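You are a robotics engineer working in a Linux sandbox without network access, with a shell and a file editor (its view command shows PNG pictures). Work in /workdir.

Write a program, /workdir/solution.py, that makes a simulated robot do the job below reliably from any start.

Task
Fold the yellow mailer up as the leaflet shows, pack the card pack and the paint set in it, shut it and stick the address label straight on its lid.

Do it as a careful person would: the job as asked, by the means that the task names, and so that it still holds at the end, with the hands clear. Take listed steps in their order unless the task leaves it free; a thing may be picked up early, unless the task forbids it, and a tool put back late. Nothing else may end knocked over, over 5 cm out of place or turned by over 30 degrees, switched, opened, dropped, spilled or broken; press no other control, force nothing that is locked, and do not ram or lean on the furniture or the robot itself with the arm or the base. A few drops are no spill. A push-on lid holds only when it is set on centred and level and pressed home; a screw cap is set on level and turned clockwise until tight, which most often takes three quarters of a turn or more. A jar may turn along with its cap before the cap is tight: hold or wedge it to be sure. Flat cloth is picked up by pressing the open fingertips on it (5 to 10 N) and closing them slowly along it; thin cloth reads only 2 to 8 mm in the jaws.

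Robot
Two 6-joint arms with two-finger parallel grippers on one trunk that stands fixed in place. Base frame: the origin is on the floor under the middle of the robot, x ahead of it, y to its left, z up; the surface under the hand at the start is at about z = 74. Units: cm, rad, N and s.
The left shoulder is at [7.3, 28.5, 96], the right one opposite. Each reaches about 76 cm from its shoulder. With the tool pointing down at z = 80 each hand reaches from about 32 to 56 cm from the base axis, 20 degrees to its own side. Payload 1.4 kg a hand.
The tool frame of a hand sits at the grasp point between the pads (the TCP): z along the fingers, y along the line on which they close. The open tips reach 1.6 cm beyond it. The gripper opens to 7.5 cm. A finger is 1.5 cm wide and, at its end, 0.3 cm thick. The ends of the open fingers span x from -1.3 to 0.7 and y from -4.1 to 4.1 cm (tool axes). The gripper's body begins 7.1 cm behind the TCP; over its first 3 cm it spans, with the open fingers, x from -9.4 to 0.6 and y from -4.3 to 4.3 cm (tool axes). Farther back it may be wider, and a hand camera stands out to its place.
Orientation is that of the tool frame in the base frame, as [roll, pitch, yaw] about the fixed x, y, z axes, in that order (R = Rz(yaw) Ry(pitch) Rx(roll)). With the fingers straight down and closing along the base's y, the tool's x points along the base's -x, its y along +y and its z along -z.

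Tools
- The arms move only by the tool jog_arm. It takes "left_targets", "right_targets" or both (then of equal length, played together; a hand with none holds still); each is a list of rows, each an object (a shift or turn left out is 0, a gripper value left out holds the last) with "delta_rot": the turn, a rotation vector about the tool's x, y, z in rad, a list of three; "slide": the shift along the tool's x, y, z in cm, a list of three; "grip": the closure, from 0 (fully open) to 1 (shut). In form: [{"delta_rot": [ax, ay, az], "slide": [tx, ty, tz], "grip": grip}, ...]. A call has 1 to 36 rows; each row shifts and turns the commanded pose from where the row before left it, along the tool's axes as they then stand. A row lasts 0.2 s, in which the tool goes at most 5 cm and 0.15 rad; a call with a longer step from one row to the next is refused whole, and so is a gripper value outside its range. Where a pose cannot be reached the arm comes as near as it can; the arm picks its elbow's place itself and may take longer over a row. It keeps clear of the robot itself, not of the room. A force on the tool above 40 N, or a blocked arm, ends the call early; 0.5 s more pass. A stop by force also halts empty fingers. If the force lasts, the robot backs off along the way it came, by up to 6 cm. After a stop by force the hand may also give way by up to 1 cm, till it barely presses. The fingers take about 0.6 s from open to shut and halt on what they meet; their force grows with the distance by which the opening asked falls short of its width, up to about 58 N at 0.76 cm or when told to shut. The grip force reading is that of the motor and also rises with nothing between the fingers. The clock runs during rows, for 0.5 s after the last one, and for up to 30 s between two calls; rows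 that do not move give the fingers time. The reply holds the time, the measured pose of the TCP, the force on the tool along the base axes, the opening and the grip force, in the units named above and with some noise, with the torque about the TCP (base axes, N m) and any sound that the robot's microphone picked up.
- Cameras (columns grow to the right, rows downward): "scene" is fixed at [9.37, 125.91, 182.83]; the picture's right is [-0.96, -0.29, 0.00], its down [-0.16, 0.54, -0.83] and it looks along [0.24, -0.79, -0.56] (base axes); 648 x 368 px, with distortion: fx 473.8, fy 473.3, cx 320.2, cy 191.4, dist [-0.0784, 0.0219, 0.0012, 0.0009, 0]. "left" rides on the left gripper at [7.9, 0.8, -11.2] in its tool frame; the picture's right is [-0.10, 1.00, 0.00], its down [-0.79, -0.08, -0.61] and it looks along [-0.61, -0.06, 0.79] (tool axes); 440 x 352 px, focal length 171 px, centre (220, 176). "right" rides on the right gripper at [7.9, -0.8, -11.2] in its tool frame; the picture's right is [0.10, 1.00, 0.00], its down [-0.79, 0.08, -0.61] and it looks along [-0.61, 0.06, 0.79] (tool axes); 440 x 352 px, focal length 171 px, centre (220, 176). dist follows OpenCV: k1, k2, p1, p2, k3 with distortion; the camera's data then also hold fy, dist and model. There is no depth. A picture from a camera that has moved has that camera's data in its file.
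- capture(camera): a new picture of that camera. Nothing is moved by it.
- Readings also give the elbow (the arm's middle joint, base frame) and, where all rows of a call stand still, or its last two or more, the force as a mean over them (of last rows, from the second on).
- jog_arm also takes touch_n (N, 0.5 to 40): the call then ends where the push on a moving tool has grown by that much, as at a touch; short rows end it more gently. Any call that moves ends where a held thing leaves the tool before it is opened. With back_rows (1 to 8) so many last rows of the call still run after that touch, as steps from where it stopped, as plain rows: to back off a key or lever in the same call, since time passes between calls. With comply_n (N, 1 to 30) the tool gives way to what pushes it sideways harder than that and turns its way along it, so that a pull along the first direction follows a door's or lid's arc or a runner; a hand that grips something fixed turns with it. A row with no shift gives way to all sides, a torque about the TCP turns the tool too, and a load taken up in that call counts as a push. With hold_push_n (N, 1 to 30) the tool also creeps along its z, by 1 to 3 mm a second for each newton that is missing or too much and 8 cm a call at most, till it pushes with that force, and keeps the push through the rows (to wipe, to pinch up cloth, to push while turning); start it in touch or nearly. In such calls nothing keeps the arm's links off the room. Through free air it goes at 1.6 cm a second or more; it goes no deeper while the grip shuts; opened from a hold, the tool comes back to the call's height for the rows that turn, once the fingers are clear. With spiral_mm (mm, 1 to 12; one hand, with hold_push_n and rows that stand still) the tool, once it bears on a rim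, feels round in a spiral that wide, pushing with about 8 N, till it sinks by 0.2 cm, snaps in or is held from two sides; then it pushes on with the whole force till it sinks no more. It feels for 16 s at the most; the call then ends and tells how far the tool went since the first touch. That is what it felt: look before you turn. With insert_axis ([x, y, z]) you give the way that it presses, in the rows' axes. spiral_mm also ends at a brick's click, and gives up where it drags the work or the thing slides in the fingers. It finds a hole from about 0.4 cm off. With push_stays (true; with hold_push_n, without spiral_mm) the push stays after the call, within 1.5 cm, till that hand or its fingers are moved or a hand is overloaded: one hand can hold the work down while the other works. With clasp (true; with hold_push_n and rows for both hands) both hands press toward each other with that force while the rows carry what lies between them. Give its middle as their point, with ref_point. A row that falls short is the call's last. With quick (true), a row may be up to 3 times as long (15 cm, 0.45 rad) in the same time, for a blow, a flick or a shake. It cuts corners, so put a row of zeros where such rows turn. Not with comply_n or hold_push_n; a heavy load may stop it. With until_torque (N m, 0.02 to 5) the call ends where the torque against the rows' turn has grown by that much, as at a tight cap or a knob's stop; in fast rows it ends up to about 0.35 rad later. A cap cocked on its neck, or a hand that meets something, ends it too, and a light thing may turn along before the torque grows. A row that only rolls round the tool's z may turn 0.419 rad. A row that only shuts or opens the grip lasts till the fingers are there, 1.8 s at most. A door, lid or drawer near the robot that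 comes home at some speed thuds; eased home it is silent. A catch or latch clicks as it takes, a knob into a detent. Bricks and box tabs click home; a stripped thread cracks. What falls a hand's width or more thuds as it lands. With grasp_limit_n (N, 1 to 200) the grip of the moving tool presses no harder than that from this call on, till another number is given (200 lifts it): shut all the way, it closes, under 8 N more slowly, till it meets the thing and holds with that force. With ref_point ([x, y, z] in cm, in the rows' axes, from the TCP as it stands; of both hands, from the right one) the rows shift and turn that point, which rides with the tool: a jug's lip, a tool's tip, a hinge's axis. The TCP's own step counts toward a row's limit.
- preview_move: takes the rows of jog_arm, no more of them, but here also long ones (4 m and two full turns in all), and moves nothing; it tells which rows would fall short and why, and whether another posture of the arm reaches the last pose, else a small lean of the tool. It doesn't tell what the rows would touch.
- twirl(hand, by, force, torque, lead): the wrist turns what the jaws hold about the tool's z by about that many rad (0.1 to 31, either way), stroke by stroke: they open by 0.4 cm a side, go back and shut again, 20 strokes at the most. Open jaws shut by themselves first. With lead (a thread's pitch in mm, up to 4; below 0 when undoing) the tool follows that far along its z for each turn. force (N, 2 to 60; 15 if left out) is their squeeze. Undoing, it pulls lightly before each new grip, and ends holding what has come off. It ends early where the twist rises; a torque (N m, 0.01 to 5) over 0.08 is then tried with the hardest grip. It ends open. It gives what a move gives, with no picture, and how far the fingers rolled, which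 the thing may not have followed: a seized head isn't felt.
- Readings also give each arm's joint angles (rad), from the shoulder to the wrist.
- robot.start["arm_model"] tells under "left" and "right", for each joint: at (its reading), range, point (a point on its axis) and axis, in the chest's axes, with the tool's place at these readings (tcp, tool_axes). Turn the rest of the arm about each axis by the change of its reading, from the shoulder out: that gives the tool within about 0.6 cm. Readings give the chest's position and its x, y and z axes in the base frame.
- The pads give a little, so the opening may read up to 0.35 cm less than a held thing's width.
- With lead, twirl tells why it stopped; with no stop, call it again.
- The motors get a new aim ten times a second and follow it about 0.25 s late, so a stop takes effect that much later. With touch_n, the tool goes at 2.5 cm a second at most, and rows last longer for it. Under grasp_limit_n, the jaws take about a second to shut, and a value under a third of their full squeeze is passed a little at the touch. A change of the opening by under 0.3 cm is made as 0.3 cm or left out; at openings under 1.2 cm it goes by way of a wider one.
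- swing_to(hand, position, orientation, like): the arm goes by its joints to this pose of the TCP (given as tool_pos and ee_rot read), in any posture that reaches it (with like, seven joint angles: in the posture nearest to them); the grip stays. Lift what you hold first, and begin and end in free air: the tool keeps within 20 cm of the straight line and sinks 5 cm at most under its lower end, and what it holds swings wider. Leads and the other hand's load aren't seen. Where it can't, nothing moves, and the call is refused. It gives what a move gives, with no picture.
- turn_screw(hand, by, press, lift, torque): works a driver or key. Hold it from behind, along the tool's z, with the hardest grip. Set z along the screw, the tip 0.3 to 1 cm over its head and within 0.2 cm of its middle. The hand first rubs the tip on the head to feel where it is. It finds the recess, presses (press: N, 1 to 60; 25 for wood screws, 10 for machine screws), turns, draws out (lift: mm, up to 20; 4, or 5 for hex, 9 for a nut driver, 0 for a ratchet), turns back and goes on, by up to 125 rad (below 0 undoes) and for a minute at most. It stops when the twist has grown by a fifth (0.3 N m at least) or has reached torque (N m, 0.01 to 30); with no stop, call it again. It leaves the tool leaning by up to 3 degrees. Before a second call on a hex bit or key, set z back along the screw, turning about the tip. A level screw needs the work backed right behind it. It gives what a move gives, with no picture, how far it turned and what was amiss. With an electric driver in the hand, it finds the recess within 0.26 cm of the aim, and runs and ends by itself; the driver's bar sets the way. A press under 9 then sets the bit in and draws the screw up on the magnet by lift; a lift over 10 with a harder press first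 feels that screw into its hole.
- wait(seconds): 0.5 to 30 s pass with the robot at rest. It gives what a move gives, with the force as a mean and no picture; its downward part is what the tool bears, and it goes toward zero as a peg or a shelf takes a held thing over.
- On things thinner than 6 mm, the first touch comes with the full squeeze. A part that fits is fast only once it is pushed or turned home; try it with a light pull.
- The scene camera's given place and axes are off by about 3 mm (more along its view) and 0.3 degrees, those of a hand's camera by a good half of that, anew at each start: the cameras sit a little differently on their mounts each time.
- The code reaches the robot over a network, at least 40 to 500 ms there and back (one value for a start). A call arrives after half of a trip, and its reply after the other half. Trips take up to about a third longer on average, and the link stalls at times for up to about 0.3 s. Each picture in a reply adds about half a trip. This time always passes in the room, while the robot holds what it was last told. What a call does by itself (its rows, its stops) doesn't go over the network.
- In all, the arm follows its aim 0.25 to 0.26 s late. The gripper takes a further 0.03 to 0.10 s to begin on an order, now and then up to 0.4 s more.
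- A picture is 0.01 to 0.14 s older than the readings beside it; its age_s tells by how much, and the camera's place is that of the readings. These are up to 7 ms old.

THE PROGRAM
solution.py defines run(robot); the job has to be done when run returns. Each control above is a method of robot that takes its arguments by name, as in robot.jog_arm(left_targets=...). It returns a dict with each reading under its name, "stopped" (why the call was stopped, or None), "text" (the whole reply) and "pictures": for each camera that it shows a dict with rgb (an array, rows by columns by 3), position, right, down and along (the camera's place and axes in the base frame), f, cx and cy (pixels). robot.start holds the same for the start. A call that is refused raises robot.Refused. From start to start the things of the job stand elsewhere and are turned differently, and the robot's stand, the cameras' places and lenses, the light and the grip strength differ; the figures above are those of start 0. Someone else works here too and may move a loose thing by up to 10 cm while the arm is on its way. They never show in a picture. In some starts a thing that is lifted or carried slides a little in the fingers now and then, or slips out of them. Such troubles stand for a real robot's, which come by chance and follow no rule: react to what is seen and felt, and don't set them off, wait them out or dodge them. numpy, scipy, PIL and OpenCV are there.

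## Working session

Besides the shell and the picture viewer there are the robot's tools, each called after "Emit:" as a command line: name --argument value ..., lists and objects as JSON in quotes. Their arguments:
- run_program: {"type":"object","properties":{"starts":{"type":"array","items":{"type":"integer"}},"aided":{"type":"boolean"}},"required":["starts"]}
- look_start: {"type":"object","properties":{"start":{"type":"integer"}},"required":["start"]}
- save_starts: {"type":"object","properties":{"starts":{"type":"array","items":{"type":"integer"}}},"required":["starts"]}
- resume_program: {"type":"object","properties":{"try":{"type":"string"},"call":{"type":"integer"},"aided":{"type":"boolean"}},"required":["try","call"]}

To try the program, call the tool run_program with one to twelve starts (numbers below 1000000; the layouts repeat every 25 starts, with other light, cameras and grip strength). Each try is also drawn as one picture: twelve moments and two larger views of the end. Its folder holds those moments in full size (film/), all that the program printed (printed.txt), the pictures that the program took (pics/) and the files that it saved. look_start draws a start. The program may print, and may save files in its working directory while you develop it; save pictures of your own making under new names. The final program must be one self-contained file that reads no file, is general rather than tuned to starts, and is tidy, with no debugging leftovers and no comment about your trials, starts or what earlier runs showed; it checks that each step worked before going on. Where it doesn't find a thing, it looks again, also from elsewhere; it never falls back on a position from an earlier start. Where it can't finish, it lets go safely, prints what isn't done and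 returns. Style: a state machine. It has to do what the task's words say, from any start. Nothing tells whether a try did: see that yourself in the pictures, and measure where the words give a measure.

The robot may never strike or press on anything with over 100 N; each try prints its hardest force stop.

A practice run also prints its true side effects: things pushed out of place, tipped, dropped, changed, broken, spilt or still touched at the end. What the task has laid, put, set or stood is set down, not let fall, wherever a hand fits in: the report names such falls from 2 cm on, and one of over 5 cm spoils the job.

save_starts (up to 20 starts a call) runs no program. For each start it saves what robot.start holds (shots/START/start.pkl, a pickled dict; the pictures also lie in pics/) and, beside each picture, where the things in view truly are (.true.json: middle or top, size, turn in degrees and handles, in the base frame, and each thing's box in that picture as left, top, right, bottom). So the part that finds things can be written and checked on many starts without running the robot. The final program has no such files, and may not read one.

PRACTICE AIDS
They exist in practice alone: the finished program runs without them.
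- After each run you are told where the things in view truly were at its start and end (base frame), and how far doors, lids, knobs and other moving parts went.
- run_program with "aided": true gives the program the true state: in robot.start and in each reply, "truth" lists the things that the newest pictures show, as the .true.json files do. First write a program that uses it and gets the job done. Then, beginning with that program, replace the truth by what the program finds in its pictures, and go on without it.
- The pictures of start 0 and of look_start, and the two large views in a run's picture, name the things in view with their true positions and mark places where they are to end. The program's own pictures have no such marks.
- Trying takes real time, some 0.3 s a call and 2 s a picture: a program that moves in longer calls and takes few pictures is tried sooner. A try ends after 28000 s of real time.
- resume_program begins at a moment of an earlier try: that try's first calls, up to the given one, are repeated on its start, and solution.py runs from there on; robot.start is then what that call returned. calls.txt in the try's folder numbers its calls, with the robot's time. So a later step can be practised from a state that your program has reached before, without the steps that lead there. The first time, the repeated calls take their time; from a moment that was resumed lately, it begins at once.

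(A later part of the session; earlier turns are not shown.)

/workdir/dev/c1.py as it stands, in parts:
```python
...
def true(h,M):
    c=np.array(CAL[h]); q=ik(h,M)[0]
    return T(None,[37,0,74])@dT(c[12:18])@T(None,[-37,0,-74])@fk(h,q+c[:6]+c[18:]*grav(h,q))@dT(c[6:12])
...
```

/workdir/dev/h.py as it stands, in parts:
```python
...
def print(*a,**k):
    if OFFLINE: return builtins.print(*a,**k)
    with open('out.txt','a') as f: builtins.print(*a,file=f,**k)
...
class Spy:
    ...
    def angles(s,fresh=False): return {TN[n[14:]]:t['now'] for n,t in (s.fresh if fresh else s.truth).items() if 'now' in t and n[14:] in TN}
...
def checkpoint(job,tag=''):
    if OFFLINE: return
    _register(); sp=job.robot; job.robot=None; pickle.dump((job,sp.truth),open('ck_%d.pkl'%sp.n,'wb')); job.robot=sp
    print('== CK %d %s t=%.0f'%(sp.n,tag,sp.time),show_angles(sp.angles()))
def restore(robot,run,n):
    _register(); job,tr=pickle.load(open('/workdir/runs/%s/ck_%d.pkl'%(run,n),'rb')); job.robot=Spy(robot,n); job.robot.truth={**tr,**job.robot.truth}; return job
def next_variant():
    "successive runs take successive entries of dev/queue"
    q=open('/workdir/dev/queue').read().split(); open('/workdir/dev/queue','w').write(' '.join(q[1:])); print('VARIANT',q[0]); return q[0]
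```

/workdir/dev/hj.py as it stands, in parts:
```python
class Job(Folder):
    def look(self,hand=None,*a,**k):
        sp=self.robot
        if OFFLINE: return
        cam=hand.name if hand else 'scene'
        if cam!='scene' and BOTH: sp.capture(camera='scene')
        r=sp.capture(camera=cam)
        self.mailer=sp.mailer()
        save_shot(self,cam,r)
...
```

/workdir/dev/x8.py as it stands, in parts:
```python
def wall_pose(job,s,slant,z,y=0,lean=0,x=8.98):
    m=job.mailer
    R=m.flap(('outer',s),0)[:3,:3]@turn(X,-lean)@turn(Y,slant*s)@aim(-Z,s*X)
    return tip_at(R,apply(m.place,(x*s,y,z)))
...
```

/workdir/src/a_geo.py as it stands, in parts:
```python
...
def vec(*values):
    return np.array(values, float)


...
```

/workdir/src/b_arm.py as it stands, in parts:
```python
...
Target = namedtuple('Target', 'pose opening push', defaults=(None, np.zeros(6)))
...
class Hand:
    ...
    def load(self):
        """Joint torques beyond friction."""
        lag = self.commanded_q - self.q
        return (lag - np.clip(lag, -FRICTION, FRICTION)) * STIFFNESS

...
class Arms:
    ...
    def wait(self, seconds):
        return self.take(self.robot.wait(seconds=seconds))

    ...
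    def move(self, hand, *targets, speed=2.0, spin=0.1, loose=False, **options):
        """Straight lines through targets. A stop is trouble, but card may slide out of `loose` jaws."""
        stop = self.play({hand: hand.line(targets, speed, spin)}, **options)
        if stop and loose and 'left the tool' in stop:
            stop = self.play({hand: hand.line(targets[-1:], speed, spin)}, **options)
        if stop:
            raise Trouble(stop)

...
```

```bash
cd /workdir; cat runs/045_start1/out.txt runs/046_start1/out.txt
```

```text
VARIANT v3
#303 456s r [10.1 -1.9 1.9] m[1.28 -2.04 -2.44] 4.9° F [-0 1 6] o1.12 Rr=52 fr=84 ba=81 |box 1.2 -1.3 -0.1 -0° t0 
  best [-1.7 -2.9] left (4.3, 0, 0.5, -90) other:-2.9 tu/link0:-2.6
TROUBLE no room to press
VARIANT v5
#303 456s r [8.8 0.2 4.5] m[-0.04 0.03 0.16] 0.3° F [-0 0 -1] o1.81 Rr=42 Ri=117 fr=84 |box 0.3 -0.1 -0.1 -0° t0 
#306 458s r [8.7 0.2 4 ] m[-0.29 0.23 0.47] 0.8° F [-0 2 4] o1.82 Ri=120 ba=80 
#307 460s r [8.5 3.2 3.6] m[-0.44 0.74 0.77] 2.2° F [0 0 4] o1.62 Ri=122 Rr=44 |box 0.0 2.9 -0.1 1° t0 
#308 462s r [8.3 4.1 3.5] m[-0.7 1.14 1.71] 3.8° F [0 0 0] o1.26 Rr=50 |box -0.5 3.9 0.0 -1° t0 stopped in row 4 (right hand): the held thing left the tool; the commanded pose is now the measured one
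#309 464s r [8.3 4.1 3.4] m[-0.67 1.1 1.59] 3.9° F [1 -3 6] o1.22 Rr=52 |box -0.5 3.8 -0.1 -1° t0 
#310 466s r [8.5 3.6 2.7] m[-0.49 0.63 0.94] 2.6° F [0 0 1] o1.09 Rr=54 |box -0.3 3.6 0.0 -1° t0 stopped in row 3 (right hand): the held thing left the tool; the commanded pose is now the measured one
#311 467s r [8.5 3.5 2.5] m[-0.46 0.48 0.68] 2.0° F [-1 1 5] o1.05 lag3.6/0.12 fr=82 |box -0.4 3.2 0.0 1° t1 
#312 469s r [8.5 3.2 2.1] m[-0.45 0.24 0.27] 1.4° F [1 -2 13] o1.05 lag5.3/0.17 Rr=56 |box -0.2 3.0 0.0 1° t0 
#313 471s r [8.4 3.2 2 ] m[-0.58 0.21 0.22] 1.8° F [1 -0 15] o1.13 lag7.3/0.24 |box -0.3 3.0 0.0 1° t0 
#314 474s r [8.5 3.1 2 ] m[-0.47 0.12 0.15] 1.3° F [1 -1 14] o0.83 lag7.2/0.23 Rr=58 |box -0.3 3.1 0.0 -1° t0 
== CK 316 end t=474 Lfe=-8 fr=82 Li=68 Lbe=62 ba=82 Ri=122 Rr=58 Rfe=90 Ro=90 Rbe=90 Rw=5
```

```bash
cd /workdir; ls runs/046_start1/pics runs/046_start1/film; python3 - <<'EOF'
from PIL import Image
import glob
a=Image.open('/workdir/runs/046_start1/film.png'); print(a.size)
b=Image.open(sorted(glob.glob('/workdir/runs/046_start1/film/*'))[-1]); print(b.size)
c=Image.open(sorted(glob.glob('/workdir/runs/046_start1/pics/*right.png'))[-1])
o=Image.new('RGB',(1500,600)); o.paste(b.crop((230,110,430,270)).resize((750,600),Image.LANCZOS),(0,0)); o.paste(c.resize((750,600),Image.LANCZOS),(750,0)); o.save('/workdir/v/a.png')
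EOF
```

```text
runs/046_start1/film:
00_454s.png
01_454s.png
02_456s.png
03_456s.png
04_456s.png
05_456s.png
06_474s.png
07_474s.png
08_474s.png
09_474s.png
10_474s.png
11_474s.png

runs/046_start1/pics:
350_right.json
350_right.png
352_scene.json
352_scene.png
353_right.json
353_right.png
363_scene.json
363_scene.png
364_right.json
364_right.png
(1280, 1000)
(640, 400)
```

View /workdir/v/a.png

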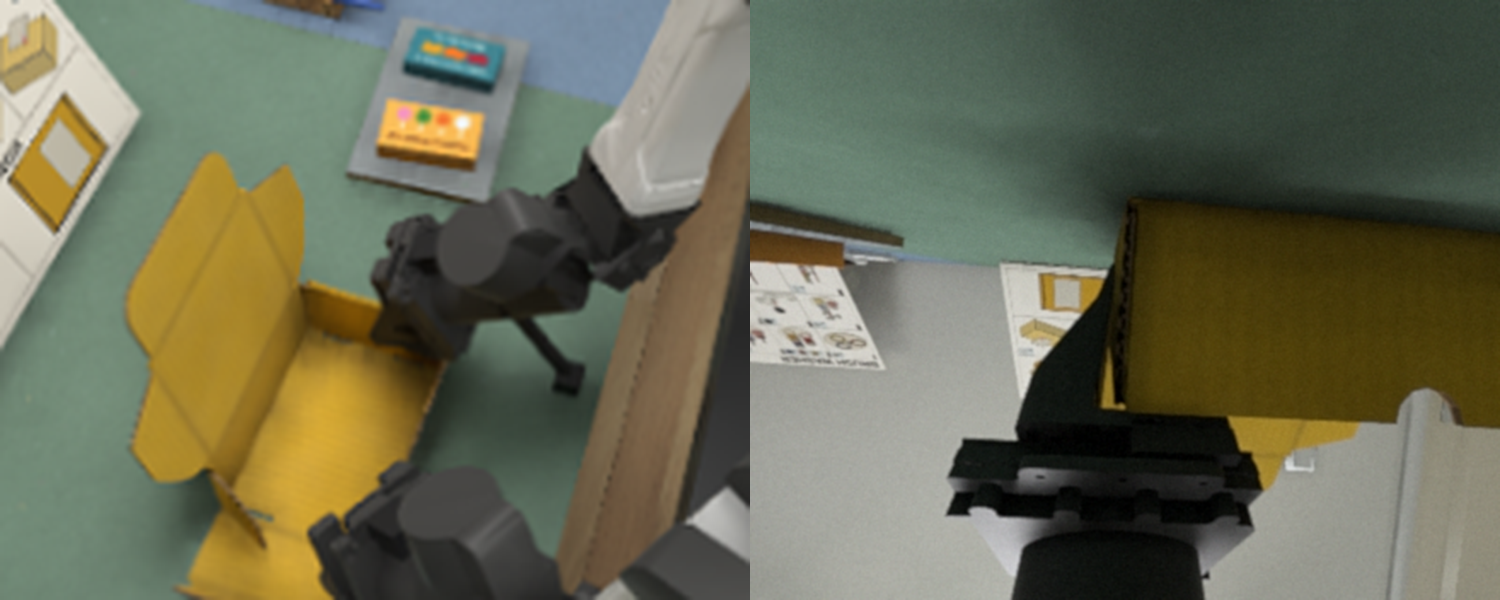

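```bash
cd /workdir; cat >> dev/x8.py <<'EOF'
def heel(M,o,f):
    F=-f*Z; return Target(M,o,np.r_[F,np.cross(M[:3,:3]@vec(.6,0,-7.1)/100,F)])
def w1(job,L,R):
    job.look(R); P=wall_pose(job,1,53,2.2,3.5); job.move(R,Target(R.pose,.9),Target(R.pose,1.5),Target(P,1.5),speed=.4,loose=True)
    job.look(R)
    for z in (1.8,1.4,1.0):
        P=wall_pose(job,1,53,z,3.5); job.move(R,heel(P,1.5,3),speed=.3,loose=True)
    P=wall_pose(job,1,53,1.5,3.5)
    for f in (10,16,22,28):
        job.move(R,*[heel(P,1.25,f)]*5,loose=True); print(job.robot.last['text'][-300:]) if f==28 else 0
    job.look(R)
def main(robot):
    job=restore(robot,'046_start1',316); L,R=job.hands[1],job.hands[-1]
    globals()[next_variant()](job,L,R); checkpoint(job,'end')
EOF
dev/mk dev/x8.py; echo "w1" > dev/queue
```

```text
(no output)
```

Emit:
resume_program --try "046_start1" --call 316 --aided true

```text
start 1: the program ran to its end; ended at 491 s after 14 calls; force stops 0; side effects: parcel right side is still touched; parcel right inner is still touched; parcel right front ear is still touched; picture: runs/047_start1/film.png
truly, at the start (base frame, cm): yellow mailer middle [36.7, 1.4, 74.1], turned -88.0 degrees; card pack middle [44.5, -31.8, 76.0], turned -172.0 degrees; yellow mailer inside top [37.1, 1.4, 74.3], turned -88.0 degrees; paint set middle [45.1, -41.8, 76.0], turned -179.0 degrees; address label middle [42.7, 30.3, 81.5], turned -73.0 degrees; yellow mailer left front ear middle [27.6, 12.8, 74.1], turned to -0.0 degrees (shut 90.0, open 0.0); yellow mailer left outer wall middle [36.4, 13.8, 74.1], turned to -0.0 degrees (shut 90.0, open 0.0); yellow mailer left wall top middle [36.3, 17.2, 74.1], turned to 0.0 degrees (shut 90.0, open 0.0); yellow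 mailer front wall middle [27.8, 1.2, 74.1], turned to 0.0 degrees (shut 90.0, open 0.0); yellow mailer left inner wall middle [36.2, 20.5, 74.1], turned to 0.0 degrees (shut 90.0, open 0.0); yellow mailer left back ear middle [45.2, 13.3, 74.1], turned to 0.0 degrees (shut 90.0, open 0.0); yellow mailer back wall middle [45.7, 1.7, 74.1], turned to -0.0 degrees (shut 90.0, open 0.0); yellow mailer right inner wall middle [37.2, -17.7, 74.1], turned to 0.0 degrees (shut 90.0, open 0.0); yellow mailer right wall top middle [37.1, -14.3, 74.1], turned to 0.0 degrees (shut 90.0, open 0.0); yellow mailer right front ear middle [28.2, -10.4, 74.1], turned to -0.0 degrees (shut 90.0, open 0.0); yellow mailer right outer wall middle [37.1, -11.0, 74.1], turned to -0.0 degrees (shut 90.0, open 0.0)
truly, at the end (base frame, cm): yellow mailer middle [47.8, 0.4, 74.2], turned -87.0 degrees; card pack middle [44.5, -31.8, 76.0], turned -172.0 degrees; yellow mailer inside top [48.2, 0.4, 74.3], turned -87.0 degrees; paint set middle [45.1, -41.8, 76.0], turned -179.0 degrees; address label middle [42.7, 30.3, 81.5], turned -73.0 degrees; yellow mailer right outer wall middle [48.3, -8.9, 77.2], turned to 90.4 degrees (shut 90.0, open 0.0); yellow mailer right inner wall middle [48.3, -8.2, 77.6], turned to 120.2 degrees (shut 90.0, open 0.0); yellow mailer right front ear middle [44.6, -8.8, 77.4], turned to 89.9 degrees (shut 90.0, open 0.0); yellow mailer left front ear middle [40.4, 11.5, 77.1], turned to -8.2 degrees (shut 90.0, open 0.0); yellow mailer front wall middle [41.5, 0.0, 77.2], turned to 82.1 degrees (shut 90.0, open 0.0); yellow mailer back wall middle [54.1, 0.8, 77.2], turned to 81.8 degrees (shut 90.0, open 0.0); yellow mailer left inner wall middle [46.7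, 17.6, 77.0], turned to 68.2 degrees (shut 90.0, open 0.0); yellow mailer left outer wall middle [47.0, 12.8, 74.3], turned to -0.2 degrees (shut 90.0, open 0.0); yellow mailer left wall top middle [46.8, 16.2, 74.3], turned to -0.5 degrees (shut 90.0, open 0.0); yellow mailer right lid wing middle [56.9, -9.6, 85.8], turned to 5.0 degrees (shut 90.0, open 0.0); yellow mailer left back ear middle [51.2, 10.8, 77.5], turned to 62.2 degrees (shut 90.0, open 0.0)
truly, parts that move: yellow mailer left front ear turns from 90 (shut) to 0 (open) degrees: -0 at the start, -8.2 to -0 on the way, -8.2 at the end; yellow mailer left outer wall turns from 90 (shut) to 0 (open) degrees: -0 at the start, -0.2 to 0.2 on the way, -0.2 at the end; yellow mailer left wall top turns from 90 (shut) to 0 (open) degrees: 0 at the start, -0.5 to 0 on the way, -0.5 at the end; yellow mailer front wall turns from 90 (shut) to 0 (open) degrees: 0 at the start, 0 to 86.2 on the way, 82.1 at the end; yellow mailer left inner wall turns from 90 (shut) to 0 (open) degrees: 0 at the start, 0 to 68.9 on the way, 68.2 at the end; yellow mailer left back ear turns from 90 (shut) to 0 (open) degrees: 0 at the start, 0 to 62.8 on the way, 62.2 at the end; yellow mailer back wall turns from 90 (shut) to 0 (open) degrees: -0 at the start, -0 to 81.8 on the way, 81.8 at the end; yellow mailer right inner wall turns from 90 (shut) to 0 (open) degrees: 0 at the start, 0 to 122.8 on the way, 120.2 at the end
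```

```bash
cd /workdir; cat runs/047_start1/out.txt
```

```text
VARIANT w1
#319 478s r [8.7 3.4 2 ] m[-0.29 -0.14 -0.23] 0.9° F [1 -1 1] o1.34 Rr=54 |box -0.3 2.5 0.0 3° t0 
#322 481s r [8.7 2.9 1.6] m[-0.3 -0.64 -0.19] 1.4° F [1 -2 4] o1.33 |box -0.2 2.0 -0.1 2° t0 
#323 482s r [8.6 3 1.6] m[-0.36 -0.49 0.21] 1.2° F [2 -4 10] o1.34 Ri=120 |box -0.2 2.1 -0.1 2° t0 
#324 483s r [8.4 3.4 1.7] m[-0.63 -0.05 0.72] 1.1° F [1 -3 10] o1.34 |box -0.5 2.5 0.0 2° t1 
#325 485s r [8.3 3.5 1.7] m[-0.63 0 0.21] 1.2° F [-1 -0 11] o1.08 lag5.8/0.18 |box -0.5 2.6 0.0 2° t0 
#326 487s r [8.3 3.4 1.6] m[-0.68 -0.09 0.09] 1.5° F [-1 -0 15] o1.13 lag9.1/0.28 |box -0.5 2.6 0.0 2° t0 
#327 488s r [8.4 3.2 1.4] m[-0.61 -0.31 -0.08] 1.6° F [-2 -0 21] o1.12 lag12.2/0.37 |box -0.5 2.6 0.0 2° t0 
#328 490s r [8.4 3 0.9] m[-0.56 -0.48 -0.58] 2.0° F [-1 -2 27] o1.11 lag15.1/0.47 |box -0.5 2.6 0.0 2° t0 
inger_force: 1.3
right_joint angles: [0.602, 0.689, 0.0, 2.166, -0.532, 1.984, 0.396]
right_elbow: [21.5, -19.4, 116.41]
right joints allow a turn about the tool's z of: [1.571, -2.618]
chest position: [-0.03, 0.02, 96.01]
chest axes: [[1.0, 0.0, 0.0004], [0.0, 1.0, -0.0001], [-0.0004, 0.0001, 1.0]]
== CK 330 end t=490 Lfe=-8 fr=82 Li=68 Lbe=62 ba=82 Ri=120 Rr=54 Rfe=90 Ro=90 Rbe=90 Rw=5
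```

```bash
cd /workdir; cat >> dev/x8.py <<'EOF'
def w2(job,L,R):
    job.move(R,Target(R.pose,.9),Target(R.pose,1.8),Target(R.pose,1.8),loose=True)
    for sl,z,y in((44,4,2),(52,3.5,4),(52,2.6,4.2)):
        job.move(R,Target(wall_pose(job,1,sl,z,y),1.8),speed=.5,spin=.06,loose=True); job.look(R)
    for z in (2,1.5,1.0):
        P=wall_pose(job,1,52,z,4.2); job.move(R,heel(P,1.5,3),speed=.3,loose=True)
    P=wall_pose(job,1,52,1.5,4.2); checkpoint(job,'deep')
    for f in (10,16,22,28):
        job.move(R,*[heel(P,1.25,f)]*5,loose=True)
    job.look(R)
def main(robot):
    job=restore(robot,'043_start1',299); L,R=job.hands[1],job.hands[-1]
    globals()[next_variant()](job,L,R); checkpoint(job,'end')
EOF
dev/mk dev/x8.py; echo "w2" > dev/queue
```

```text
(no output)
```

Emit:
resume_program --try "043_start1" --call 299 --aided true

```text
start 1: the program ran to its end; ended at 471 s after 20 calls; force stops 0; side effects: parcel left back ear is still touched; parcel right side is still touched; parcel right inner is still touched; parcel right roll is still touched; picture: runs/048_start1/film.png
truly, at the start (base frame, cm): yellow mailer middle [36.7, 1.4, 74.1], turned -88.0 degrees; card pack middle [44.5, -31.8, 76.0], turned -172.0 degrees; yellow mailer inside top [37.1, 1.4, 74.3], turned -88.0 degrees; paint set middle [45.1, -41.8, 76.0], turned -179.0 degrees; address label middle [42.7, 30.3, 81.5], turned -73.0 degrees; yellow mailer left front ear middle [27.6, 12.8, 74.1], turned to -0.0 degrees (shut 90.0, open 0.0); yellow mailer left outer wall middle [36.4, 13.8, 74.1], turned to -0.0 degrees (shut 90.0, open 0.0); yellow mailer left wall top middle [36.3, 17.2, 74.1], turned to 0.0 degrees (shut 90.0, open 0.0); yellow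 mailer front wall middle [27.8, 1.2, 74.1], turned to 0.0 degrees (shut 90.0, open 0.0); yellow mailer left inner wall middle [36.2, 20.5, 74.1], turned to 0.0 degrees (shut 90.0, open 0.0); yellow mailer left back ear middle [45.2, 13.3, 74.1], turned to 0.0 degrees (shut 90.0, open 0.0); yellow mailer back wall middle [45.7, 1.7, 74.1], turned to -0.0 degrees (shut 90.0, open 0.0); yellow mailer right inner wall middle [37.2, -17.7, 74.1], turned to 0.0 degrees (shut 90.0, open 0.0); yellow mailer right wall top middle [37.1, -14.3, 74.1], turned to 0.0 degrees (shut 90.0, open 0.0); yellow mailer right front ear middle [28.2, -10.4, 74.1], turned to -0.0 degrees (shut 90.0, open 0.0); yellow mailer right outer wall middle [37.1, -11.0, 74.1], turned to -0.0 degrees (shut 90.0, open 0.0)
truly, at the end (base frame, cm): yellow mailer middle [40.6, -0.6, 74.1], turned -87.0 degrees; card pack middle [44.5, -31.8, 76.0], turned -172.0 degrees; yellow mailer inside top [41.0, -0.6, 74.3], turned -87.0 degrees; paint set middle [45.1, -41.8, 76.0], turned -179.0 degrees; address label middle [42.7, 30.3, 81.5], turned -73.0 degrees; yellow mailer left back ear middle [43.6, 9.9, 77.0], turned to 58.8 degrees (shut 90.0, open 0.0); yellow mailer right inner wall middle [41.1, -9.1, 77.5], turned to 106.6 degrees (shut 90.0, open 0.0); yellow mailer right outer wall middle [41.1, -10.0, 77.2], turned to 89.7 degrees (shut 90.0, open 0.0); yellow mailer left outer wall middle [39.9, 11.7, 74.2], turned to 0.2 degrees (shut 90.0, open 0.0); yellow mailer right wall top middle [41.1, -9.6, 80.4], turned to 69.6 degrees (shut 90.0, open 0.0); yellow mailer left wall top middle [39.7, 15.1, 74.2], turned to -0.5 degrees (shut 90.0, open 0.0); yellow mailer left inner wall middle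 [39.6, 16.5, 77.0], turned to 68.9 degrees (shut 90.0, open 0.0); yellow mailer right front ear middle [37.5, -9.8, 77.4], turned to 89.5 degrees (shut 90.0, open 0.0); yellow mailer left front ear middle [33.3, 10.6, 77.0], turned to -8.2 degrees (shut 90.0, open 0.0); yellow mailer back wall middle [46.4, -0.3, 77.2], turned to 91.4 degrees (shut 90.0, open 0.0); yellow mailer right lid wing middle [47.6, -10.7, 86.1], turned to 4.5 degrees (shut 90.0, open 0.0)
truly, parts that move: yellow mailer left front ear turns from 90 (shut) to 0 (open) degrees: -0 at the start, -8.3 to -0 on the way, -8.2 at the end; yellow mailer left outer wall turns from 90 (shut) to 0 (open) degrees: -0 at the start, -0 to 0.2 on the way, 0.2 at the end; yellow mailer left wall top turns from 90 (shut) to 0 (open) degrees: 0 at the start, -0.5 to 0 on the way, -0.5 at the end; yellow mailer front wall turns from 90 (shut) to 0 (open) degrees: 0 at the start, 0 to 82.7 on the way, 82.7 at the end; yellow mailer left inner wall turns from 90 (shut) to 0 (open) degrees: 0 at the start, 0 to 69 on the way, 68.9 at the end; yellow mailer left back ear turns from 90 (shut) to 0 (open) degrees: 0 at the start, 0 to 63.9 on the way, 58.8 at the end; yellow mailer back wall turns from 90 (shut) to 0 (open) degrees: -0 at the start, -0 to 92.1 on the way, 91.4 at the end; yellow mailer right inner wall turns from 90 (shut) to 0 (open) degrees: 0 at the start, 0 to 146.2 on the way, 106.6 at the end
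```

```bash
cd /workdir; cat runs/048_start1/out.txt
```

```text
VARIANT w2
#300 453s r [8.6 0.3 4.5] m[-0.29 0.03 0.2 ] 0.3° F [0 -1 -1] o1.82 Rr=39 Ri=120 
#301 454s r [8.7 1.5 4.1] m[-0.29 -0.51 0.06] 1.3° F [0 -0 2] o1.82 Rr=36 Ri=124 |box 0.1 0.1 -0.1 1° t0 
#304 456s r [8.8 3.6 3.5] m[-0.2 -0.35 0.03] 1.3° F [-0 -2 2] o1.82 Ri=127 Lbe=60 |box 0.2 0.4 -0.1 2° t0 
#307 458s r [8.7 4.1 2.9] m[-0.27 -0.07 0.26] 0.6° F [0 -3 2] o1.83 Rr=39 
#310 460s r [8.9 4.4 2.8] m[-0.06 0.17 0.82] 1.0° F [0 -0 0] o1.40 Ri=124 Rr=48 |box 0.1 0.4 0.1 -0° t1 stopped in row 3 (right hand): the held thing left the tool; the commanded pose is now the measured one
#311 461s r [8.8 4.4 2.4] m[-0.2 0.22 0.37] 0.7° F [3 -4 10] o1.39 |box 0.0 0.3 -0.1 1° t0 
#312 462s r [8.8 4.4 2.4] m[-0.21 0.23 0.88] 0.8° F [2 -5 14] o1.36 Ri=122 Rr=51 |box 0.0 0.3 0.0 1° t0 
#313 463s r [8.7 4.6 2.4] m[-0.24 0.35 1.38] 1.1° F [3 -9 17] o1.34 lag3.1/0.07 Ri=118 Rr=56 |box 0.0 0.3 0.0 1° t0 
== CK 313 deep t=463 Lfe=-8 fr=86 Li=69 Lbe=59 ba=91 Ri=118 Rr=56 Rfe=90 Ro=90 Rbe=90 Rw=4
#314 465s r [8.7 4.5 2.4] m[-0.25 0.35 0.92] 1.4° F [1 -2 12] o1.27 lag5.9/0.18 Ri=116 Rr=60 |box 0.0 0.3 -0.1 1° t0 
#315 467s r [8.6 4.4 2.3] m[-0.36 0.23 0.82] 1.2° F [-0 -1 18] o1.26 lag8.9/0.28 Ri=112 Rr=63 |box 0.0 0.3 -0.1 1° t0 
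#316 468s r [8.7 4.2 2.1] m[-0.32 -0.04 0.56] 0.8° F [-1 2 19] o1.26 lag11.6/0.37 Ri=107 Rr=69 |box 0.0 0.3 -0.1 1° t0 
#317 470s r [8.9 4.1 1.6] m[-0.12 -0.15 0.13] 0.4° F [-1 1 25] o1.26 lag14.2/0.46 |box 0.0 0.3 -0.1 1° t0 
== CK 319 end t=470 Lfe=-8 fr=86 Li=69 Lbe=59 ba=91 Ri=107 Rr=70 Rfe=90 Ro=90 Rbe=90 Rw=4
```

```bash
cd /workdir; cat >> dev/x8.py <<'EOF'
def w3(job,L,R):
    P=wall_pose(job,1,52,1.8,4.2)
    for o,f in((1.25,22),(0,22),(0,22),(0,27)):
        job.move(R,*[heel(P,o,f)]*7,loose=True); print(job.robot.last['text'][:200].split('left_')[0], [ (k,v) for k,v in job.robot.last.items() if 'sound' in k or 'heard' in k])
    checkpoint(job,'sq')
    job.move(R,heel(P,1.3,22),*[heel(P,1.3,22)]*7,loose=True)
    job.move(R,heel(P,1.3,0),loose=True)
    job.move(R,Target(P,2.4),Target(P,2.4),Target(P,2.4),loose=True)
    job.look(R)
def main(robot):
    job=restore(robot,'048_start1',319); L,R=job.hands[1],job.hands[-1]
    globals()[next_variant()](job,L,R); checkpoint(job,'end')
EOF
dev/mk dev/x8.py; echo "w3" > dev/queue
```

```text
(no output)
```

Emit:
resume_program --try "048_start1" --call 319 --aided true

```text
start 1: the program ran to its end; ended at 487 s after 10 calls; force stops 0; side effects: parcel left back ear is still touched; parcel right inner is still touched; picture: runs/049_start1/film.png
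truly, at the start (base frame, cm): yellow mailer middle [36.7, 1.4, 74.1], turned -88.0 degrees; card pack middle [44.5, -31.8, 76.0], turned -172.0 degrees; yellow mailer inside top [37.1, 1.4, 74.3], turned -88.0 degrees; paint set middle [45.1, -41.8, 76.0], turned -179.0 degrees; address label middle [42.7, 30.3, 81.5], turned -73.0 degrees; yellow mailer left front ear middle [27.6, 12.8, 74.1], turned to -0.0 degrees (shut 90.0, open 0.0); yellow mailer left outer wall middle [36.4, 13.8, 74.1], turned to -0.0 degrees (shut 90.0, open 0.0); yellow mailer left wall top middle [36.3, 17.2, 74.1], turned to 0.0 degrees (shut 90.0, open 0.0); yellow mailer front wall middle [27.8, 1.2, 74.1], turned to 0.0 degrees (shut 90.0, open 0.0); yellow mailer left inner wall middle [36.2, 20.5, 74.1], turned to 0.0 degrees (shut 90.0, open 0.0); yellow mailer left back ear middle [45.2, 13.3, 74.1], turned to 0.0 degrees (shut 90.0, open 0.0); yellow mailer back wall middle [45.7, 1.7, 74.1], turned to -0.0 degrees (shut 90.0, open 0.0); yellow mailer right inner wall middle [37.2, -17.7, 74.1], turned to 0.0 degrees (shut 90.0, open 0.0); yellow mailer right wall top middle [37.1, -14.3, 74.1], turned to 0.0 degrees (shut 90.0, open 0.0); yellow mailer right front ear middle [28.2, -10.4, 74.1], turned to -0.0 degrees (shut 90.0, open 0.0); yellow mailer right outer wall middle [37.1, -11.0, 74.1], turned to -0.0 degrees (shut 90.0, open 0.0)
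truly, at the end (base frame, cm): yellow mailer middle [40.8, -0.7, 74.2], turned -86.0 degrees; card pack middle [44.5, -31.8, 76.0], turned -172.0 degrees; yellow mailer inside top [41.2, -0.7, 74.3], turned -86.0 degrees; paint set middle [45.1, -41.8, 76.0], turned -179.0 degrees; address label middle [42.7, 30.3, 81.5], turned -73.0 degrees; yellow mailer left back ear middle [43.6, 9.9, 77.0], turned to 57.9 degrees (shut 90.0, open 0.0); yellow mailer right inner wall middle [41.4, -8.8, 77.7], turned to 106.4 degrees (shut 90.0, open 0.0); yellow mailer right outer wall middle [41.5, -10.1, 77.2], turned to 89.2 degrees (shut 90.0, open 0.0); yellow mailer left outer wall middle [39.9, 11.6, 74.2], turned to 0.2 degrees (shut 90.0, open 0.0); yellow mailer right wall top middle [41.5, -9.8, 80.4], turned to 59.8 degrees (shut 90.0, open 0.0); yellow mailer left wall top middle [39.6, 15.0, 74.2], turned to -0.5 degrees (shut 90.0, open 0.0); yellow mailer left inner wall middle [39.5, 16.4, 77.0], turned to 68.9 degrees (shut 90.0, open 0.0); yellow mailer right front ear middle [37.8, -10.0, 77.4], turned to 89.4 degrees (shut 90.0, open 0.0); yellow mailer left front ear middle [33.3, 10.3, 77.0], turned to -8.2 degrees (shut 90.0, open 0.0); yellow mailer back wall middle [46.6, -0.3, 77.2], turned to 91.4 degrees (shut 90.0, open 0.0); yellow mailer right lid wing middle [48.0, -10.7, 86.0], turned to 4.1 degrees (shut 90.0, open 0.0)
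truly, parts that move: yellow mailer left front ear turns from 90 (shut) to 0 (open) degrees: -0 at the start, -8.2 to -0 on the way, -8.2 at the end; yellow mailer left outer wall turns from 90 (shut) to 0 (open) degrees: -0 at the start, -0 to 0.2 on the way, 0.2 at the end; yellow mailer left wall top turns from 90 (shut) to 0 (open) degrees: 0 at the start, -0.5 to 0 on the way, -0.5 at the end; yellow mailer front wall turns from 90 (shut) to 0 (open) degrees: 0 at the start, 0 to 86.2 on the way, 84.1 at the end; yellow mailer left inner wall turns from 90 (shut) to 0 (open) degrees: 0 at the start, 0 to 68.9 on the way, 68.9 at the end; yellow mailer left back ear turns from 90 (shut) to 0 (open) degrees: 0 at the start, 0 to 63.7 on the way, 57.9 at the end; yellow mailer back wall turns from 90 (shut) to 0 (open) degrees: -0 at the start, -0 to 91.4 on the way, 91.4 at the end; yellow mailer right inner wall turns from 90 (shut) to 0 (open) degrees: 0 at the start, 0 to 127 on the way, 106.4 at the end
```

```bash
cd /workdir; cat runs/049_start1/out.txt
```

```text
VARIANT w3
#320 473s r [8.9 4 2.1] m[-0.12 -0.22 0.35] 1.1° F [-0 -6 24] o1.27 lag11.2/0.36 Lbe=59 
time: 472.7
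 []
#321 475s r [8.9 4 2.2] m[-0.03 -0.19 0.35] 0.6° F [2 -5 24] o0.85 lag11.2/0.36 Ri=111 
time: 474.9
 []
#322 477s r [8.9 4 2.2] m[-0.03 -0.19 0.35] 0.6° F [2 -5 24] o0.85 lag11.2/0.36 
time: 477.0
 []
#323 479s r [9 3.8 1.7] m[0.07 -0.38 -0.11] 0.7° F [1 -6 26] o0.85 lag13.3/0.43 
time: 479.1
 []
== CK 323 sq t=479 Lfe=-8 fr=86 Li=69 Lbe=59 ba=91 Ri=111 Rr=69 Rfe=90 Ro=90 Rbe=90 Rw=4
#324 481s r [8.9 4 2 ] m[-0.12 -0.16 0.21] 0.4° F [0 -4 27] o1.32 lag11.2/0.35 Ri=105 
#325 484s r [9 4.2 2.2] m[0.01 0 0.42] 0.7° F [0 -2 2] o1.27 stopped in row 4 (right hand): the held thing left the tool; the commanded pose is now the measured one
#326 484s r [9 4.4 2.2] m[0.02 0.17 0.45] 0.4° F [0 -2 6] o1.27 Ri=108 
#327 487s r [8.8 4.5 2.5] m[-0.19 0.28 0.66] 0.8° F [-1 -1 1] o2.38 Rr=60 
== CK 329 end t=487 Lfe=-8 fr=86 Li=69 Lbe=58 ba=91 Ri=106 Rr=60 Rfe=89 Ro=89 Rbe=90 Rw=4
```

```bash
cd /workdir; cat >> dev/x8.py <<'EOF'
def w4(job,L,R):
    P=wall_pose(job,1,52,2.1,4.2)
    job.move(R,*[heel(P,0,2)]*7,loose=True,grasp_limit_n=7)
    for f in (10,16,22,27,31,34):
        job.move(R,*[heel(P,0,f)]*6,loose=True); print('   grip',job.robot.last['right_finger_force'],job.robot.angles()['rim',1],job.robot.angles()['inner',1])
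    checkpoint(job,'sq')
    for lim in (3,12,20):
        job.move(R,*[heel(P,0,32)]*7,loose=True,grasp_limit_n=lim); print('   grip',job.robot.last['right_finger_force'],job.robot.angles()['rim',1],job.robot.angles()['inner',1])
    job.look(R)
def main(robot):
    job=restore(robot,'048_start1',313); L,R=job.hands[1],job.hands[-1]
    globals()[next_variant()](job,L,R); checkpoint(job,'end')
EOF
dev/mk dev/x8.py; echo "w4" > dev/queue; python3 - <<'EOF'
import json
for t in json.load(open('/workdir/shots/1/pics/000_left.true.json')) if 0 else []: pass
import glob
f=glob.glob('/workdir/shots/1/**/*.true.json',recursive=True); print(f)
for g in f:
    d=json.load(open(g)); d=d if isinstance(d,list) else d.get('things',d)
    for t in d:
        if 'inner' in t['name'] or t['name']=='yellow mailer' or 'wall top' in t['name']: print(t)
EOF
```

```text
['/workdir/shots/1/pics/000_scene.true.json', '/workdir/shots/1/pics/000_right.true.json', '/workdir/shots/1/pics/000_left.true.json']
{'name': 'yellow mailer', 'centre': [36.7, 1.4, 74.1], 'size': [18.6, 11.8, 0.3], 'yaw': -88.0, 'tilt': 0, 'foot_top_z': [74.0, 74.3], 'box': [311, 200, 369, 257]}
{'name': 'yellow mailer left wall top', 'centre': [36.3, 17.2, 74.1], 'moves': 'turns', 'axis': [1.0, 0.03, 0.0], 'pivot': [36.3, 16.9, 74.1], 'now': 0.0, 'shut_open': [90.0, 0.0], 'box': [304, 265, 344, 280]}
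{'name': 'yellow mailer left inner wall', 'centre': [36.2, 20.5, 74.1], 'handles': [[36.1, 22.8, 74.1]], 'moves': 'turns', 'axis': [1.0, 0.03, 0.0], 'pivot': [36.3, 17.5, 74.1], 'now': 0.0, 'shut_open': [90.0, 0.0], 'box': [298, 267, 344, 301]}
{'name': 'yellow mailer right inner wall', 'centre': [37.2, -17.7, 74.1], 'handles': [[37.3, -19.9, 74.1]], 'moves': 'turns', 'axis': [-1.0, -0.03, 0.0], 'pivot': [37.2, -14.7, 74.1], 'now': 0.0, 'shut_open': [90.0, 0.0]}
{'name': 'yellow mailer right wall top', 'centre': [37.1, -14.3, 74.1], 'moves': 'turns', 'axis': [-1.0, -0.03, 0.0], 'pivot': [37.1, -14.0, 74.1], 'now': 0.0, 'shut_open': [90.0, 0.0]}
{'name': 'yellow mailer', 'centre': [36.7, 1.4, 74.1], 'size': [18.6, 11.8, 0.3], 'yaw': -88.0, 'tilt': 0, 'foot_top_z': [74.0, 74.3], 'box': [280, 103, 381, 159]}
{'name': 'yellow mailer left wall top', 'centre': [36.3, 17.2, 74.1], 'moves': 'turns', 'axis': [1.0, 0.03, 0.0], 'pivot': [36.3, 16.9, 74.1], 'now': 0.0, 'shut_open': [90.0, 0.0], 'box': [374, 116, 409, 160]}
{'name': 'yellow mailer left inner wall', 'centre': [36.2, 20.5, 74.1], 'handles': [[36.1, 22.8, 74.1]], 'moves': 'turns', 'axis': [1.0, 0.03, 0.0], 'pivot': [36.3, 17.5, 74.1], 'now': 0.0, 'shut_open': [90.0, 0.0], 'box': [377, 116, 433, 161]}
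{'name': 'yellow mailer right inner wall', 'centre': [37.2, -17.7, 74.1], 'handles': [[37.3, -19.9, 74.1]], 'moves': 'turns', 'axis': [-1.0, -0.03, 0.0], 'pivot': [37.2, -14.7, 74.1], 'now': 0.0, 'shut_open': [90.0, 0.0], 'box': [229, 101, 264, 150]}
{'name': 'yellow mailer right wall top', 'centre': [37.1, -14.3, 74.1], 'moves': 'turns', 'axis': [-1.0, -0.03, 0.0], 'pivot': [37.1, -14.0, 74.1], 'now': 0.0, 'shut_open': [90.0, 0.0], 'box': [253, 102, 267, 150]}
{'name': 'yellow mailer', 'centre': [36.7, 1.4, 74.1], 'size': [18.6, 11.8, 0.3], 'yaw': -88.0, 'tilt': 0, 'foot_top_z': [74.0, 74.3], 'box': [126, 93, 229, 154]}
{'name': 'yellow mailer left wall top', 'centre': [36.3, 17.2, 74.1], 'moves': 'turns', 'axis': [1.0, 0.03, 0.0], 'pivot': [36.3, 16.9, 74.1], 'now': 0.0, 'shut_open': [90.0, 0.0], 'box': [257, 94, 267, 150]}
{'name': 'yellow mailer left inner wall', 'centre': [36.2, 20.5, 74.1], 'handles': [[36.1, 22.8, 74.1]], 'moves': 'turns', 'axis': [1.0, 0.03, 0.0], 'pivot': [36.3, 17.5, 74.1], 'now': 0.0, 'shut_open': [90.0, 0.0], 'box': [260, 94, 301, 150]}
{'name': 'yellow mailer right inner wall', 'centre': [37.2, -17.7, 74.1], 'handles': [[37.3, -19.9, 74.1]], 'moves': 'turns', 'axis': [-1.0, -0.03, 0.0], 'pivot': [37.2, -14.7, 74.1], 'now': 0.0, 'shut_open': [90.0, 0.0], 'box': [64, 101, 117, 153]}
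{'name': 'yellow mailer right wall top', 'centre': [37.1, -14.3, 74.1], 'moves': 'turns', 'axis': [-1.0, -0.03, 0.0], 'pivot': [37.1, -14.0, 74.1], 'now': 0.0, 'shut_open': [90.0, 0.0], 'box': [92, 101, 120, 153]}
```

Emit:
resume_program --try "048_start1" --call 313 --aided true

```text
start 1: the program ran to its end; ended at 472 s after 4 calls; force stops 0; side effects: parcel left back ear is still touched; parcel right side is still touched; parcel right inner is still touched; picture: runs/050_start1/film.png
truly, at the start (base frame, cm): yellow mailer middle [36.7, 1.4, 74.1], turned -88.0 degrees; card pack middle [44.5, -31.8, 76.0], turned -172.0 degrees; yellow mailer inside top [37.1, 1.4, 74.3], turned -88.0 degrees; paint set middle [45.1, -41.8, 76.0], turned -179.0 degrees; address label middle [42.7, 30.3, 81.5], turned -73.0 degrees; yellow mailer left front ear middle [27.6, 12.8, 74.1], turned to -0.0 degrees (shut 90.0, open 0.0); yellow mailer left outer wall middle [36.4, 13.8, 74.1], turned to -0.0 degrees (shut 90.0, open 0.0); yellow mailer left wall top middle [36.3, 17.2, 74.1], turned to 0.0 degrees (shut 90.0, open 0.0); yellow mailer front wall middle [27.8, 1.2, 74.1], turned to 0.0 degrees (shut 90.0, open 0.0); yellow mailer left inner wall middle [36.2, 20.5, 74.1], turned to 0.0 degrees (shut 90.0, open 0.0); yellow mailer left back ear middle [45.2, 13.3, 74.1], turned to 0.0 degrees (shut 90.0, open 0.0); yellow mailer back wall middle [45.7, 1.7, 74.1], turned to -0.0 degrees (shut 90.0, open 0.0); yellow mailer right inner wall middle [37.2, -17.7, 74.1], turned to 0.0 degrees (shut 90.0, open 0.0); yellow mailer right wall top middle [37.1, -14.3, 74.1], turned to 0.0 degrees (shut 90.0, open 0.0); yellow mailer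 right front ear middle [28.2, -10.4, 74.1], turned to -0.0 degrees (shut 90.0, open 0.0); yellow mailer right outer wall middle [37.1, -11.0, 74.1], turned to -0.0 degrees (shut 90.0, open 0.0)
truly, at the end (base frame, cm): yellow mailer middle [40.8, -0.6, 74.3], turned -87.0 degrees; card pack middle [44.5, -31.8, 76.0], turned -172.0 degrees; yellow mailer inside top [41.2, -0.6, 74.4], turned -87.0 degrees; paint set middle [45.1, -41.8, 76.0], turned -179.0 degrees; address label middle [42.7, 30.3, 81.5], turned -73.0 degrees; yellow mailer left back ear middle [43.8, 9.9, 77.2], turned to 59.3 degrees (shut 90.0, open 0.0); yellow mailer right inner wall middle [41.2, -9.3, 77.7], turned to 120.0 degrees (shut 90.0, open 0.0); yellow mailer right outer wall middle [41.3, -9.9, 77.3], turned to 90.4 degrees (shut 90.0, open 0.0); yellow mailer left outer wall middle [40.1, 11.8, 74.3], turned to 0.2 degrees (shut 90.0, open 0.0); yellow mailer left wall top middle [40.0, 15.2, 74.3], turned to -0.5 degrees (shut 90.0, open 0.0); yellow mailer left inner wall middle [39.8, 16.6, 77.1], turned to 68.9 degrees (shut 90.0, open 0.0); yellow mailer right front ear middle [37.6, -9.8, 77.4], turned to 90.0 degrees (shut 90.0, open 0.0); yellow mailer left front ear middle [33.6, 10.6, 77.1], turned to -8.2 degrees (shut 90.0, open 0.0); yellow mailer back wall middle [46.6, -0.3, 77.4], turned to 91.4 degrees (shut 90.0, open 0.0); yellow mailer right lid wing middle [47.7, -10.7, 86.2], turned to 4.2 degrees (shut 90.0, open 0.0); yellow mailer left lid wing middle [46.7, 10.2, 86.2], turned to 0.2 degrees (shut 90.0, open 0.0)
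truly, parts that move: yellow mailer left front ear turns from 90 (shut) to 0 (open) degrees: -0 at the start, -8.2 to -0 on the way, -8.2 at the end; yellow mailer left outer wall turns from 90 (shut) to 0 (open) degrees: -0 at the start, -0 to 0.2 on the way, 0.2 at the end; yellow mailer left wall top turns from 90 (shut) to 0 (open) degrees: 0 at the start, -0.5 to 0 on the way, -0.5 at the end; yellow mailer front wall turns from 90 (shut) to 0 (open) degrees: 0 at the start, 0 to 86.2 on the way, 84.1 at the end; yellow mailer left inner wall turns from 90 (shut) to 0 (open) degrees: 0 at the start, 0 to 68.9 on the way, 68.9 at the end; yellow mailer left back ear turns from 90 (shut) to 0 (open) degrees: 0 at the start, 0 to 63.7 on the way, 59.3 at the end; yellow mailer back wall turns from 90 (shut) to 0 (open) degrees: -0 at the start, -0 to 91.4 on the way, 91.4 at the end; yellow mailer right inner wall turns from 90 (shut) to 0 (open) degrees: 0 at the start, 0 to 127 on the way, 120 at the end
```

```bash
cd /workdir; cat runs/050_start1/out.txt
```

```text
VARIANT w4
#314 465s r [9 4.6 2.4] m[-0.01 0.37 0.33] 1.1° F [-1 1 2] o0.85 Ri=120 Rr=59 |box 0.0 0.3 0.0 1° t0 
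#315 467s r [8.8 4.5 2.4] m[-0.19 0.3 0.32] 1.2° F [1 0 8] o0.85 lag5.6/0.18 |box 0.0 0.3 0.0 1° t0 
   grip 26.9 59.3 120.2
#316 469s r [8.7 4.4 2.4] m[-0.24 0.19 0.27] 1.1° F [-0 1 13] o0.85 lag8.6/0.28 |box 0.0 0.3 0.0 1° t0 
   grip 26.6 59.4 120.1
#317 472s r [8.8 4.6 2.6] m[-0.14 0.43 0.51] 1.8° F [0 -0 0] o0.85 |box 0.0 0.5 0.1 1° t1 stopped in row 6 (right hand): the arm was blocked; the commanded pose is now the measured one stops so far: 1
TROUBLE stopped in row 6 (right hand): the arm was blocked; the commanded pose is now the measured one
```

```bash
cd /workdir; cat >> dev/x8.py <<'EOF'
def rep(job): r=job.robot.last; A=job.robot.angles(); print('   grip',r['right_finger_force'],r['right_opening'],A['outer',1],A['rim',1],A['inner',1],r['right_wrist_force'],[l for l in r['text'].split('\n') if 'lick' in l or 'sound' in l])
def w5(job,L,R):
    P=wall_pose(job,1,52,1.5,4.2)
    for o,f in ((.95,28),(1.3,28),(.85,28),(1.3,28),(.75,28),(.75,33),(1.3,33),(.9,33),(1.3,33),(.8,33)):
        job.move(R,*[heel(P,o,f)]*3,loose=True); job.wait(1.2); rep(job)
    job.look(R)
def main(robot):
    job=restore(robot,'048_start1',319); L,R=job.hands[1],job.hands[-1]
    globals()[next_variant()](job,L,R); checkpoint(job,'end')
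EOF
dev/mk dev/x8.py; echo "w5" > dev/queue; ls runs/0{34,36}_start1/pics | head -30
```

```text
runs/034_start1/pics:
000_left.json
000_left.png
000_right.json
000_right.png
000_scene.json
000_scene.png
004_left.json
004_left.png
015_left.json
015_left.png
026_left.json
026_left.png
039_left.json
039_left.png
041_left.json
041_left.png
055_left.json
055_left.png
059_right.json
059_right.png
070_right.json
070_right.png
072_right.json
072_right.png
085_right.json
085_right.png
087_right.json
087_right.png
099_right.json
```

Emit:
resume_program --try "048_start1" --call 319 --aided true

```text
start 1: the program ran to its end; ended at 480 s after 6 calls; force stops 1, the hardest at 41 N; side effects: parcel left back ear is still touched; parcel right side is still touched; parcel right inner is still touched; parcel right roll is still touched; picture: runs/051_start1/film.png
truly, at the start (base frame, cm): yellow mailer middle [36.7, 1.4, 74.1], turned -88.0 degrees; card pack middle [44.5, -31.8, 76.0], turned -172.0 degrees; yellow mailer inside top [37.1, 1.4, 74.3], turned -88.0 degrees; paint set middle [45.1, -41.8, 76.0], turned -179.0 degrees; address label middle [42.7, 30.3, 81.5], turned -73.0 degrees; yellow mailer left front ear middle [27.6, 12.8, 74.1], turned to -0.0 degrees (shut 90.0, open 0.0); yellow mailer left outer wall middle [36.4, 13.8, 74.1], turned to -0.0 degrees (shut 90.0, open 0.0); yellow mailer left wall top middle [36.3, 17.2, 74.1], turned to 0.0 degrees (shut 90.0, open 0.0); yellow mailer front wall middle [27.8, 1.2, 74.1], turned to 0.0 degrees (shut 90.0, open 0.0); yellow mailer left inner wall middle [36.2, 20.5, 74.1], turned to 0.0 degrees (shut 90.0, open 0.0); yellow mailer left back ear middle [45.2, 13.3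, 74.1], turned to 0.0 degrees (shut 90.0, open 0.0); yellow mailer back wall middle [45.7, 1.7, 74.1], turned to -0.0 degrees (shut 90.0, open 0.0); yellow mailer right inner wall middle [37.2, -17.7, 74.1], turned to 0.0 degrees (shut 90.0, open 0.0); yellow mailer right wall top middle [37.1, -14.3, 74.1], turned to 0.0 degrees (shut 90.0, open 0.0); yellow mailer right front ear middle [28.2, -10.4, 74.1], turned to -0.0 degrees (shut 90.0, open 0.0); yellow mailer right outer wall middle [37.1, -11.0, 74.1], turned to -0.0 degrees (shut 90.0, open 0.0)
truly, at the end (base frame, cm): yellow mailer middle [40.9, -0.6, 74.2], turned -86.0 degrees; card pack middle [44.5, -31.8, 76.0], turned -172.0 degrees; yellow mailer inside top [41.3, -0.5, 74.4], turned -86.0 degrees; paint set middle [45.1, -41.8, 76.0], turned -179.0 degrees; address label middle [42.7, 30.3, 81.5], turned -73.0 degrees; yellow mailer left back ear middle [43.8, 10.0, 77.1], turned to 59.2 degrees (shut 90.0, open 0.0); yellow mailer right outer wall middle [41.4, -9.9, 77.3], turned to 90.0 degrees (shut 90.0, open 0.0); yellow mailer right inner wall middle [41.4, -9.2, 77.6], turned to 110.7 degrees (shut 90.0, open 0.0); yellow mailer left outer wall middle [40.1, 11.8, 74.2], turned to 0.2 degrees (shut 90.0, open 0.0); yellow mailer right wall top middle [41.3, -9.5, 80.4], turned to 69.3 degrees (shut 90.0, open 0.0); yellow mailer left wall top middle [39.9, 15.2, 74.3], turned to -0.5 degrees (shut 90.0, open 0.0); yellow mailer left inner wall middle [39.8, 16.6, 77.1], turned to 68.9 degrees (shut 90.0, open 0.0); yellow mailer right front ear middle [37.7, -9.8, 77.4], turned to 89.6 degrees (shut 90.0, open 0.0); yellow mailer left front ear middle [33.5, 10.6, 77.0], turned to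 -8.2 degrees (shut 90.0, open 0.0); yellow mailer back wall middle [46.7, -0.2, 77.4], turned to 91.2 degrees (shut 90.0, open 0.0); yellow mailer left lid wing middle [46.7, 10.3, 86.2], turned to 0.2 degrees (shut 90.0, open 0.0)
truly, parts that move: yellow mailer left front ear turns from 90 (shut) to 0 (open) degrees: -0 at the start, -8.2 to -0 on the way, -8.2 at the end; yellow mailer left outer wall turns from 90 (shut) to 0 (open) degrees: -0 at the start, -0 to 0.2 on the way, 0.2 at the end; yellow mailer left wall top turns from 90 (shut) to 0 (open) degrees: 0 at the start, -0.5 to 0 on the way, -0.5 at the end; yellow mailer front wall turns from 90 (shut) to 0 (open) degrees: 0 at the start, 0 to 0 on the way, 0 at the end; yellow mailer left inner wall turns from 90 (shut) to 0 (open) degrees: 0 at the start, 0 to 68.9 on the way, 68.9 at the end; yellow mailer left back ear turns from 90 (shut) to 0 (open) degrees: 0 at the start, 0 to 59.2 on the way, 59.2 at the end; yellow mailer back wall turns from 90 (shut) to 0 (open) degrees: -0 at the start, -0 to 91.4 on the way, 91.2 at the end; yellow mailer right inner wall turns from 90 (shut) to 0 (open) degrees: 0 at the start, 0 to 110.9 on the way, 110.7 at the end
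```

```bash
cd /workdir; cat runs/051_start1/out.txt
```

```text
VARIANT w5
#320 472s r [9.1 4.1 2.4] m[0.08 -0.05 0.87] 2.1° F [1 -1 5] o0.95 Ri=111 stopped in row 3 (right hand): the held thing left the tool; the commanded pose is now the measured one
#321 474s r [9.1 3.7 1.5] m[0.09 -0.45 0 ] 1.3° F [2 -5 34] o0.97 lag14.4/0.45 
   grip 3.1 0.95 89.9 70.4 109.6 [-4.5, -1.2, 33.9] []
#323 477s r [8.9 3.7 1.4] m[-0.03 -0.46 -0.05] 1.4° F [-1 -5 34] o1.26 lag14.5/0.45 Lbe=59 Ri=108 
   grip 0.2 1.26 89.8 70.0 108.4 [-5.0, -0.1, 34.7] []
#325 480s r [8.9 4.2 2.2] m[-0.05 -0.05 0.72] 0.9° F [0 -2 7] o0.90 Ri=111 |box 0.0 0.3 0.0 0° t1 stopped in row 1 (right hand): the force on the tool passed its limit at 41 N (the readings are from after the stop); the commanded pose is now the measured one stops so far: 1, the hardest at 41 N
TROUBLE stopped in row 1 (right hand): the force on the tool passed its limit at 41 N (the readings are from after the stop); the commanded pose is now the measured one
```

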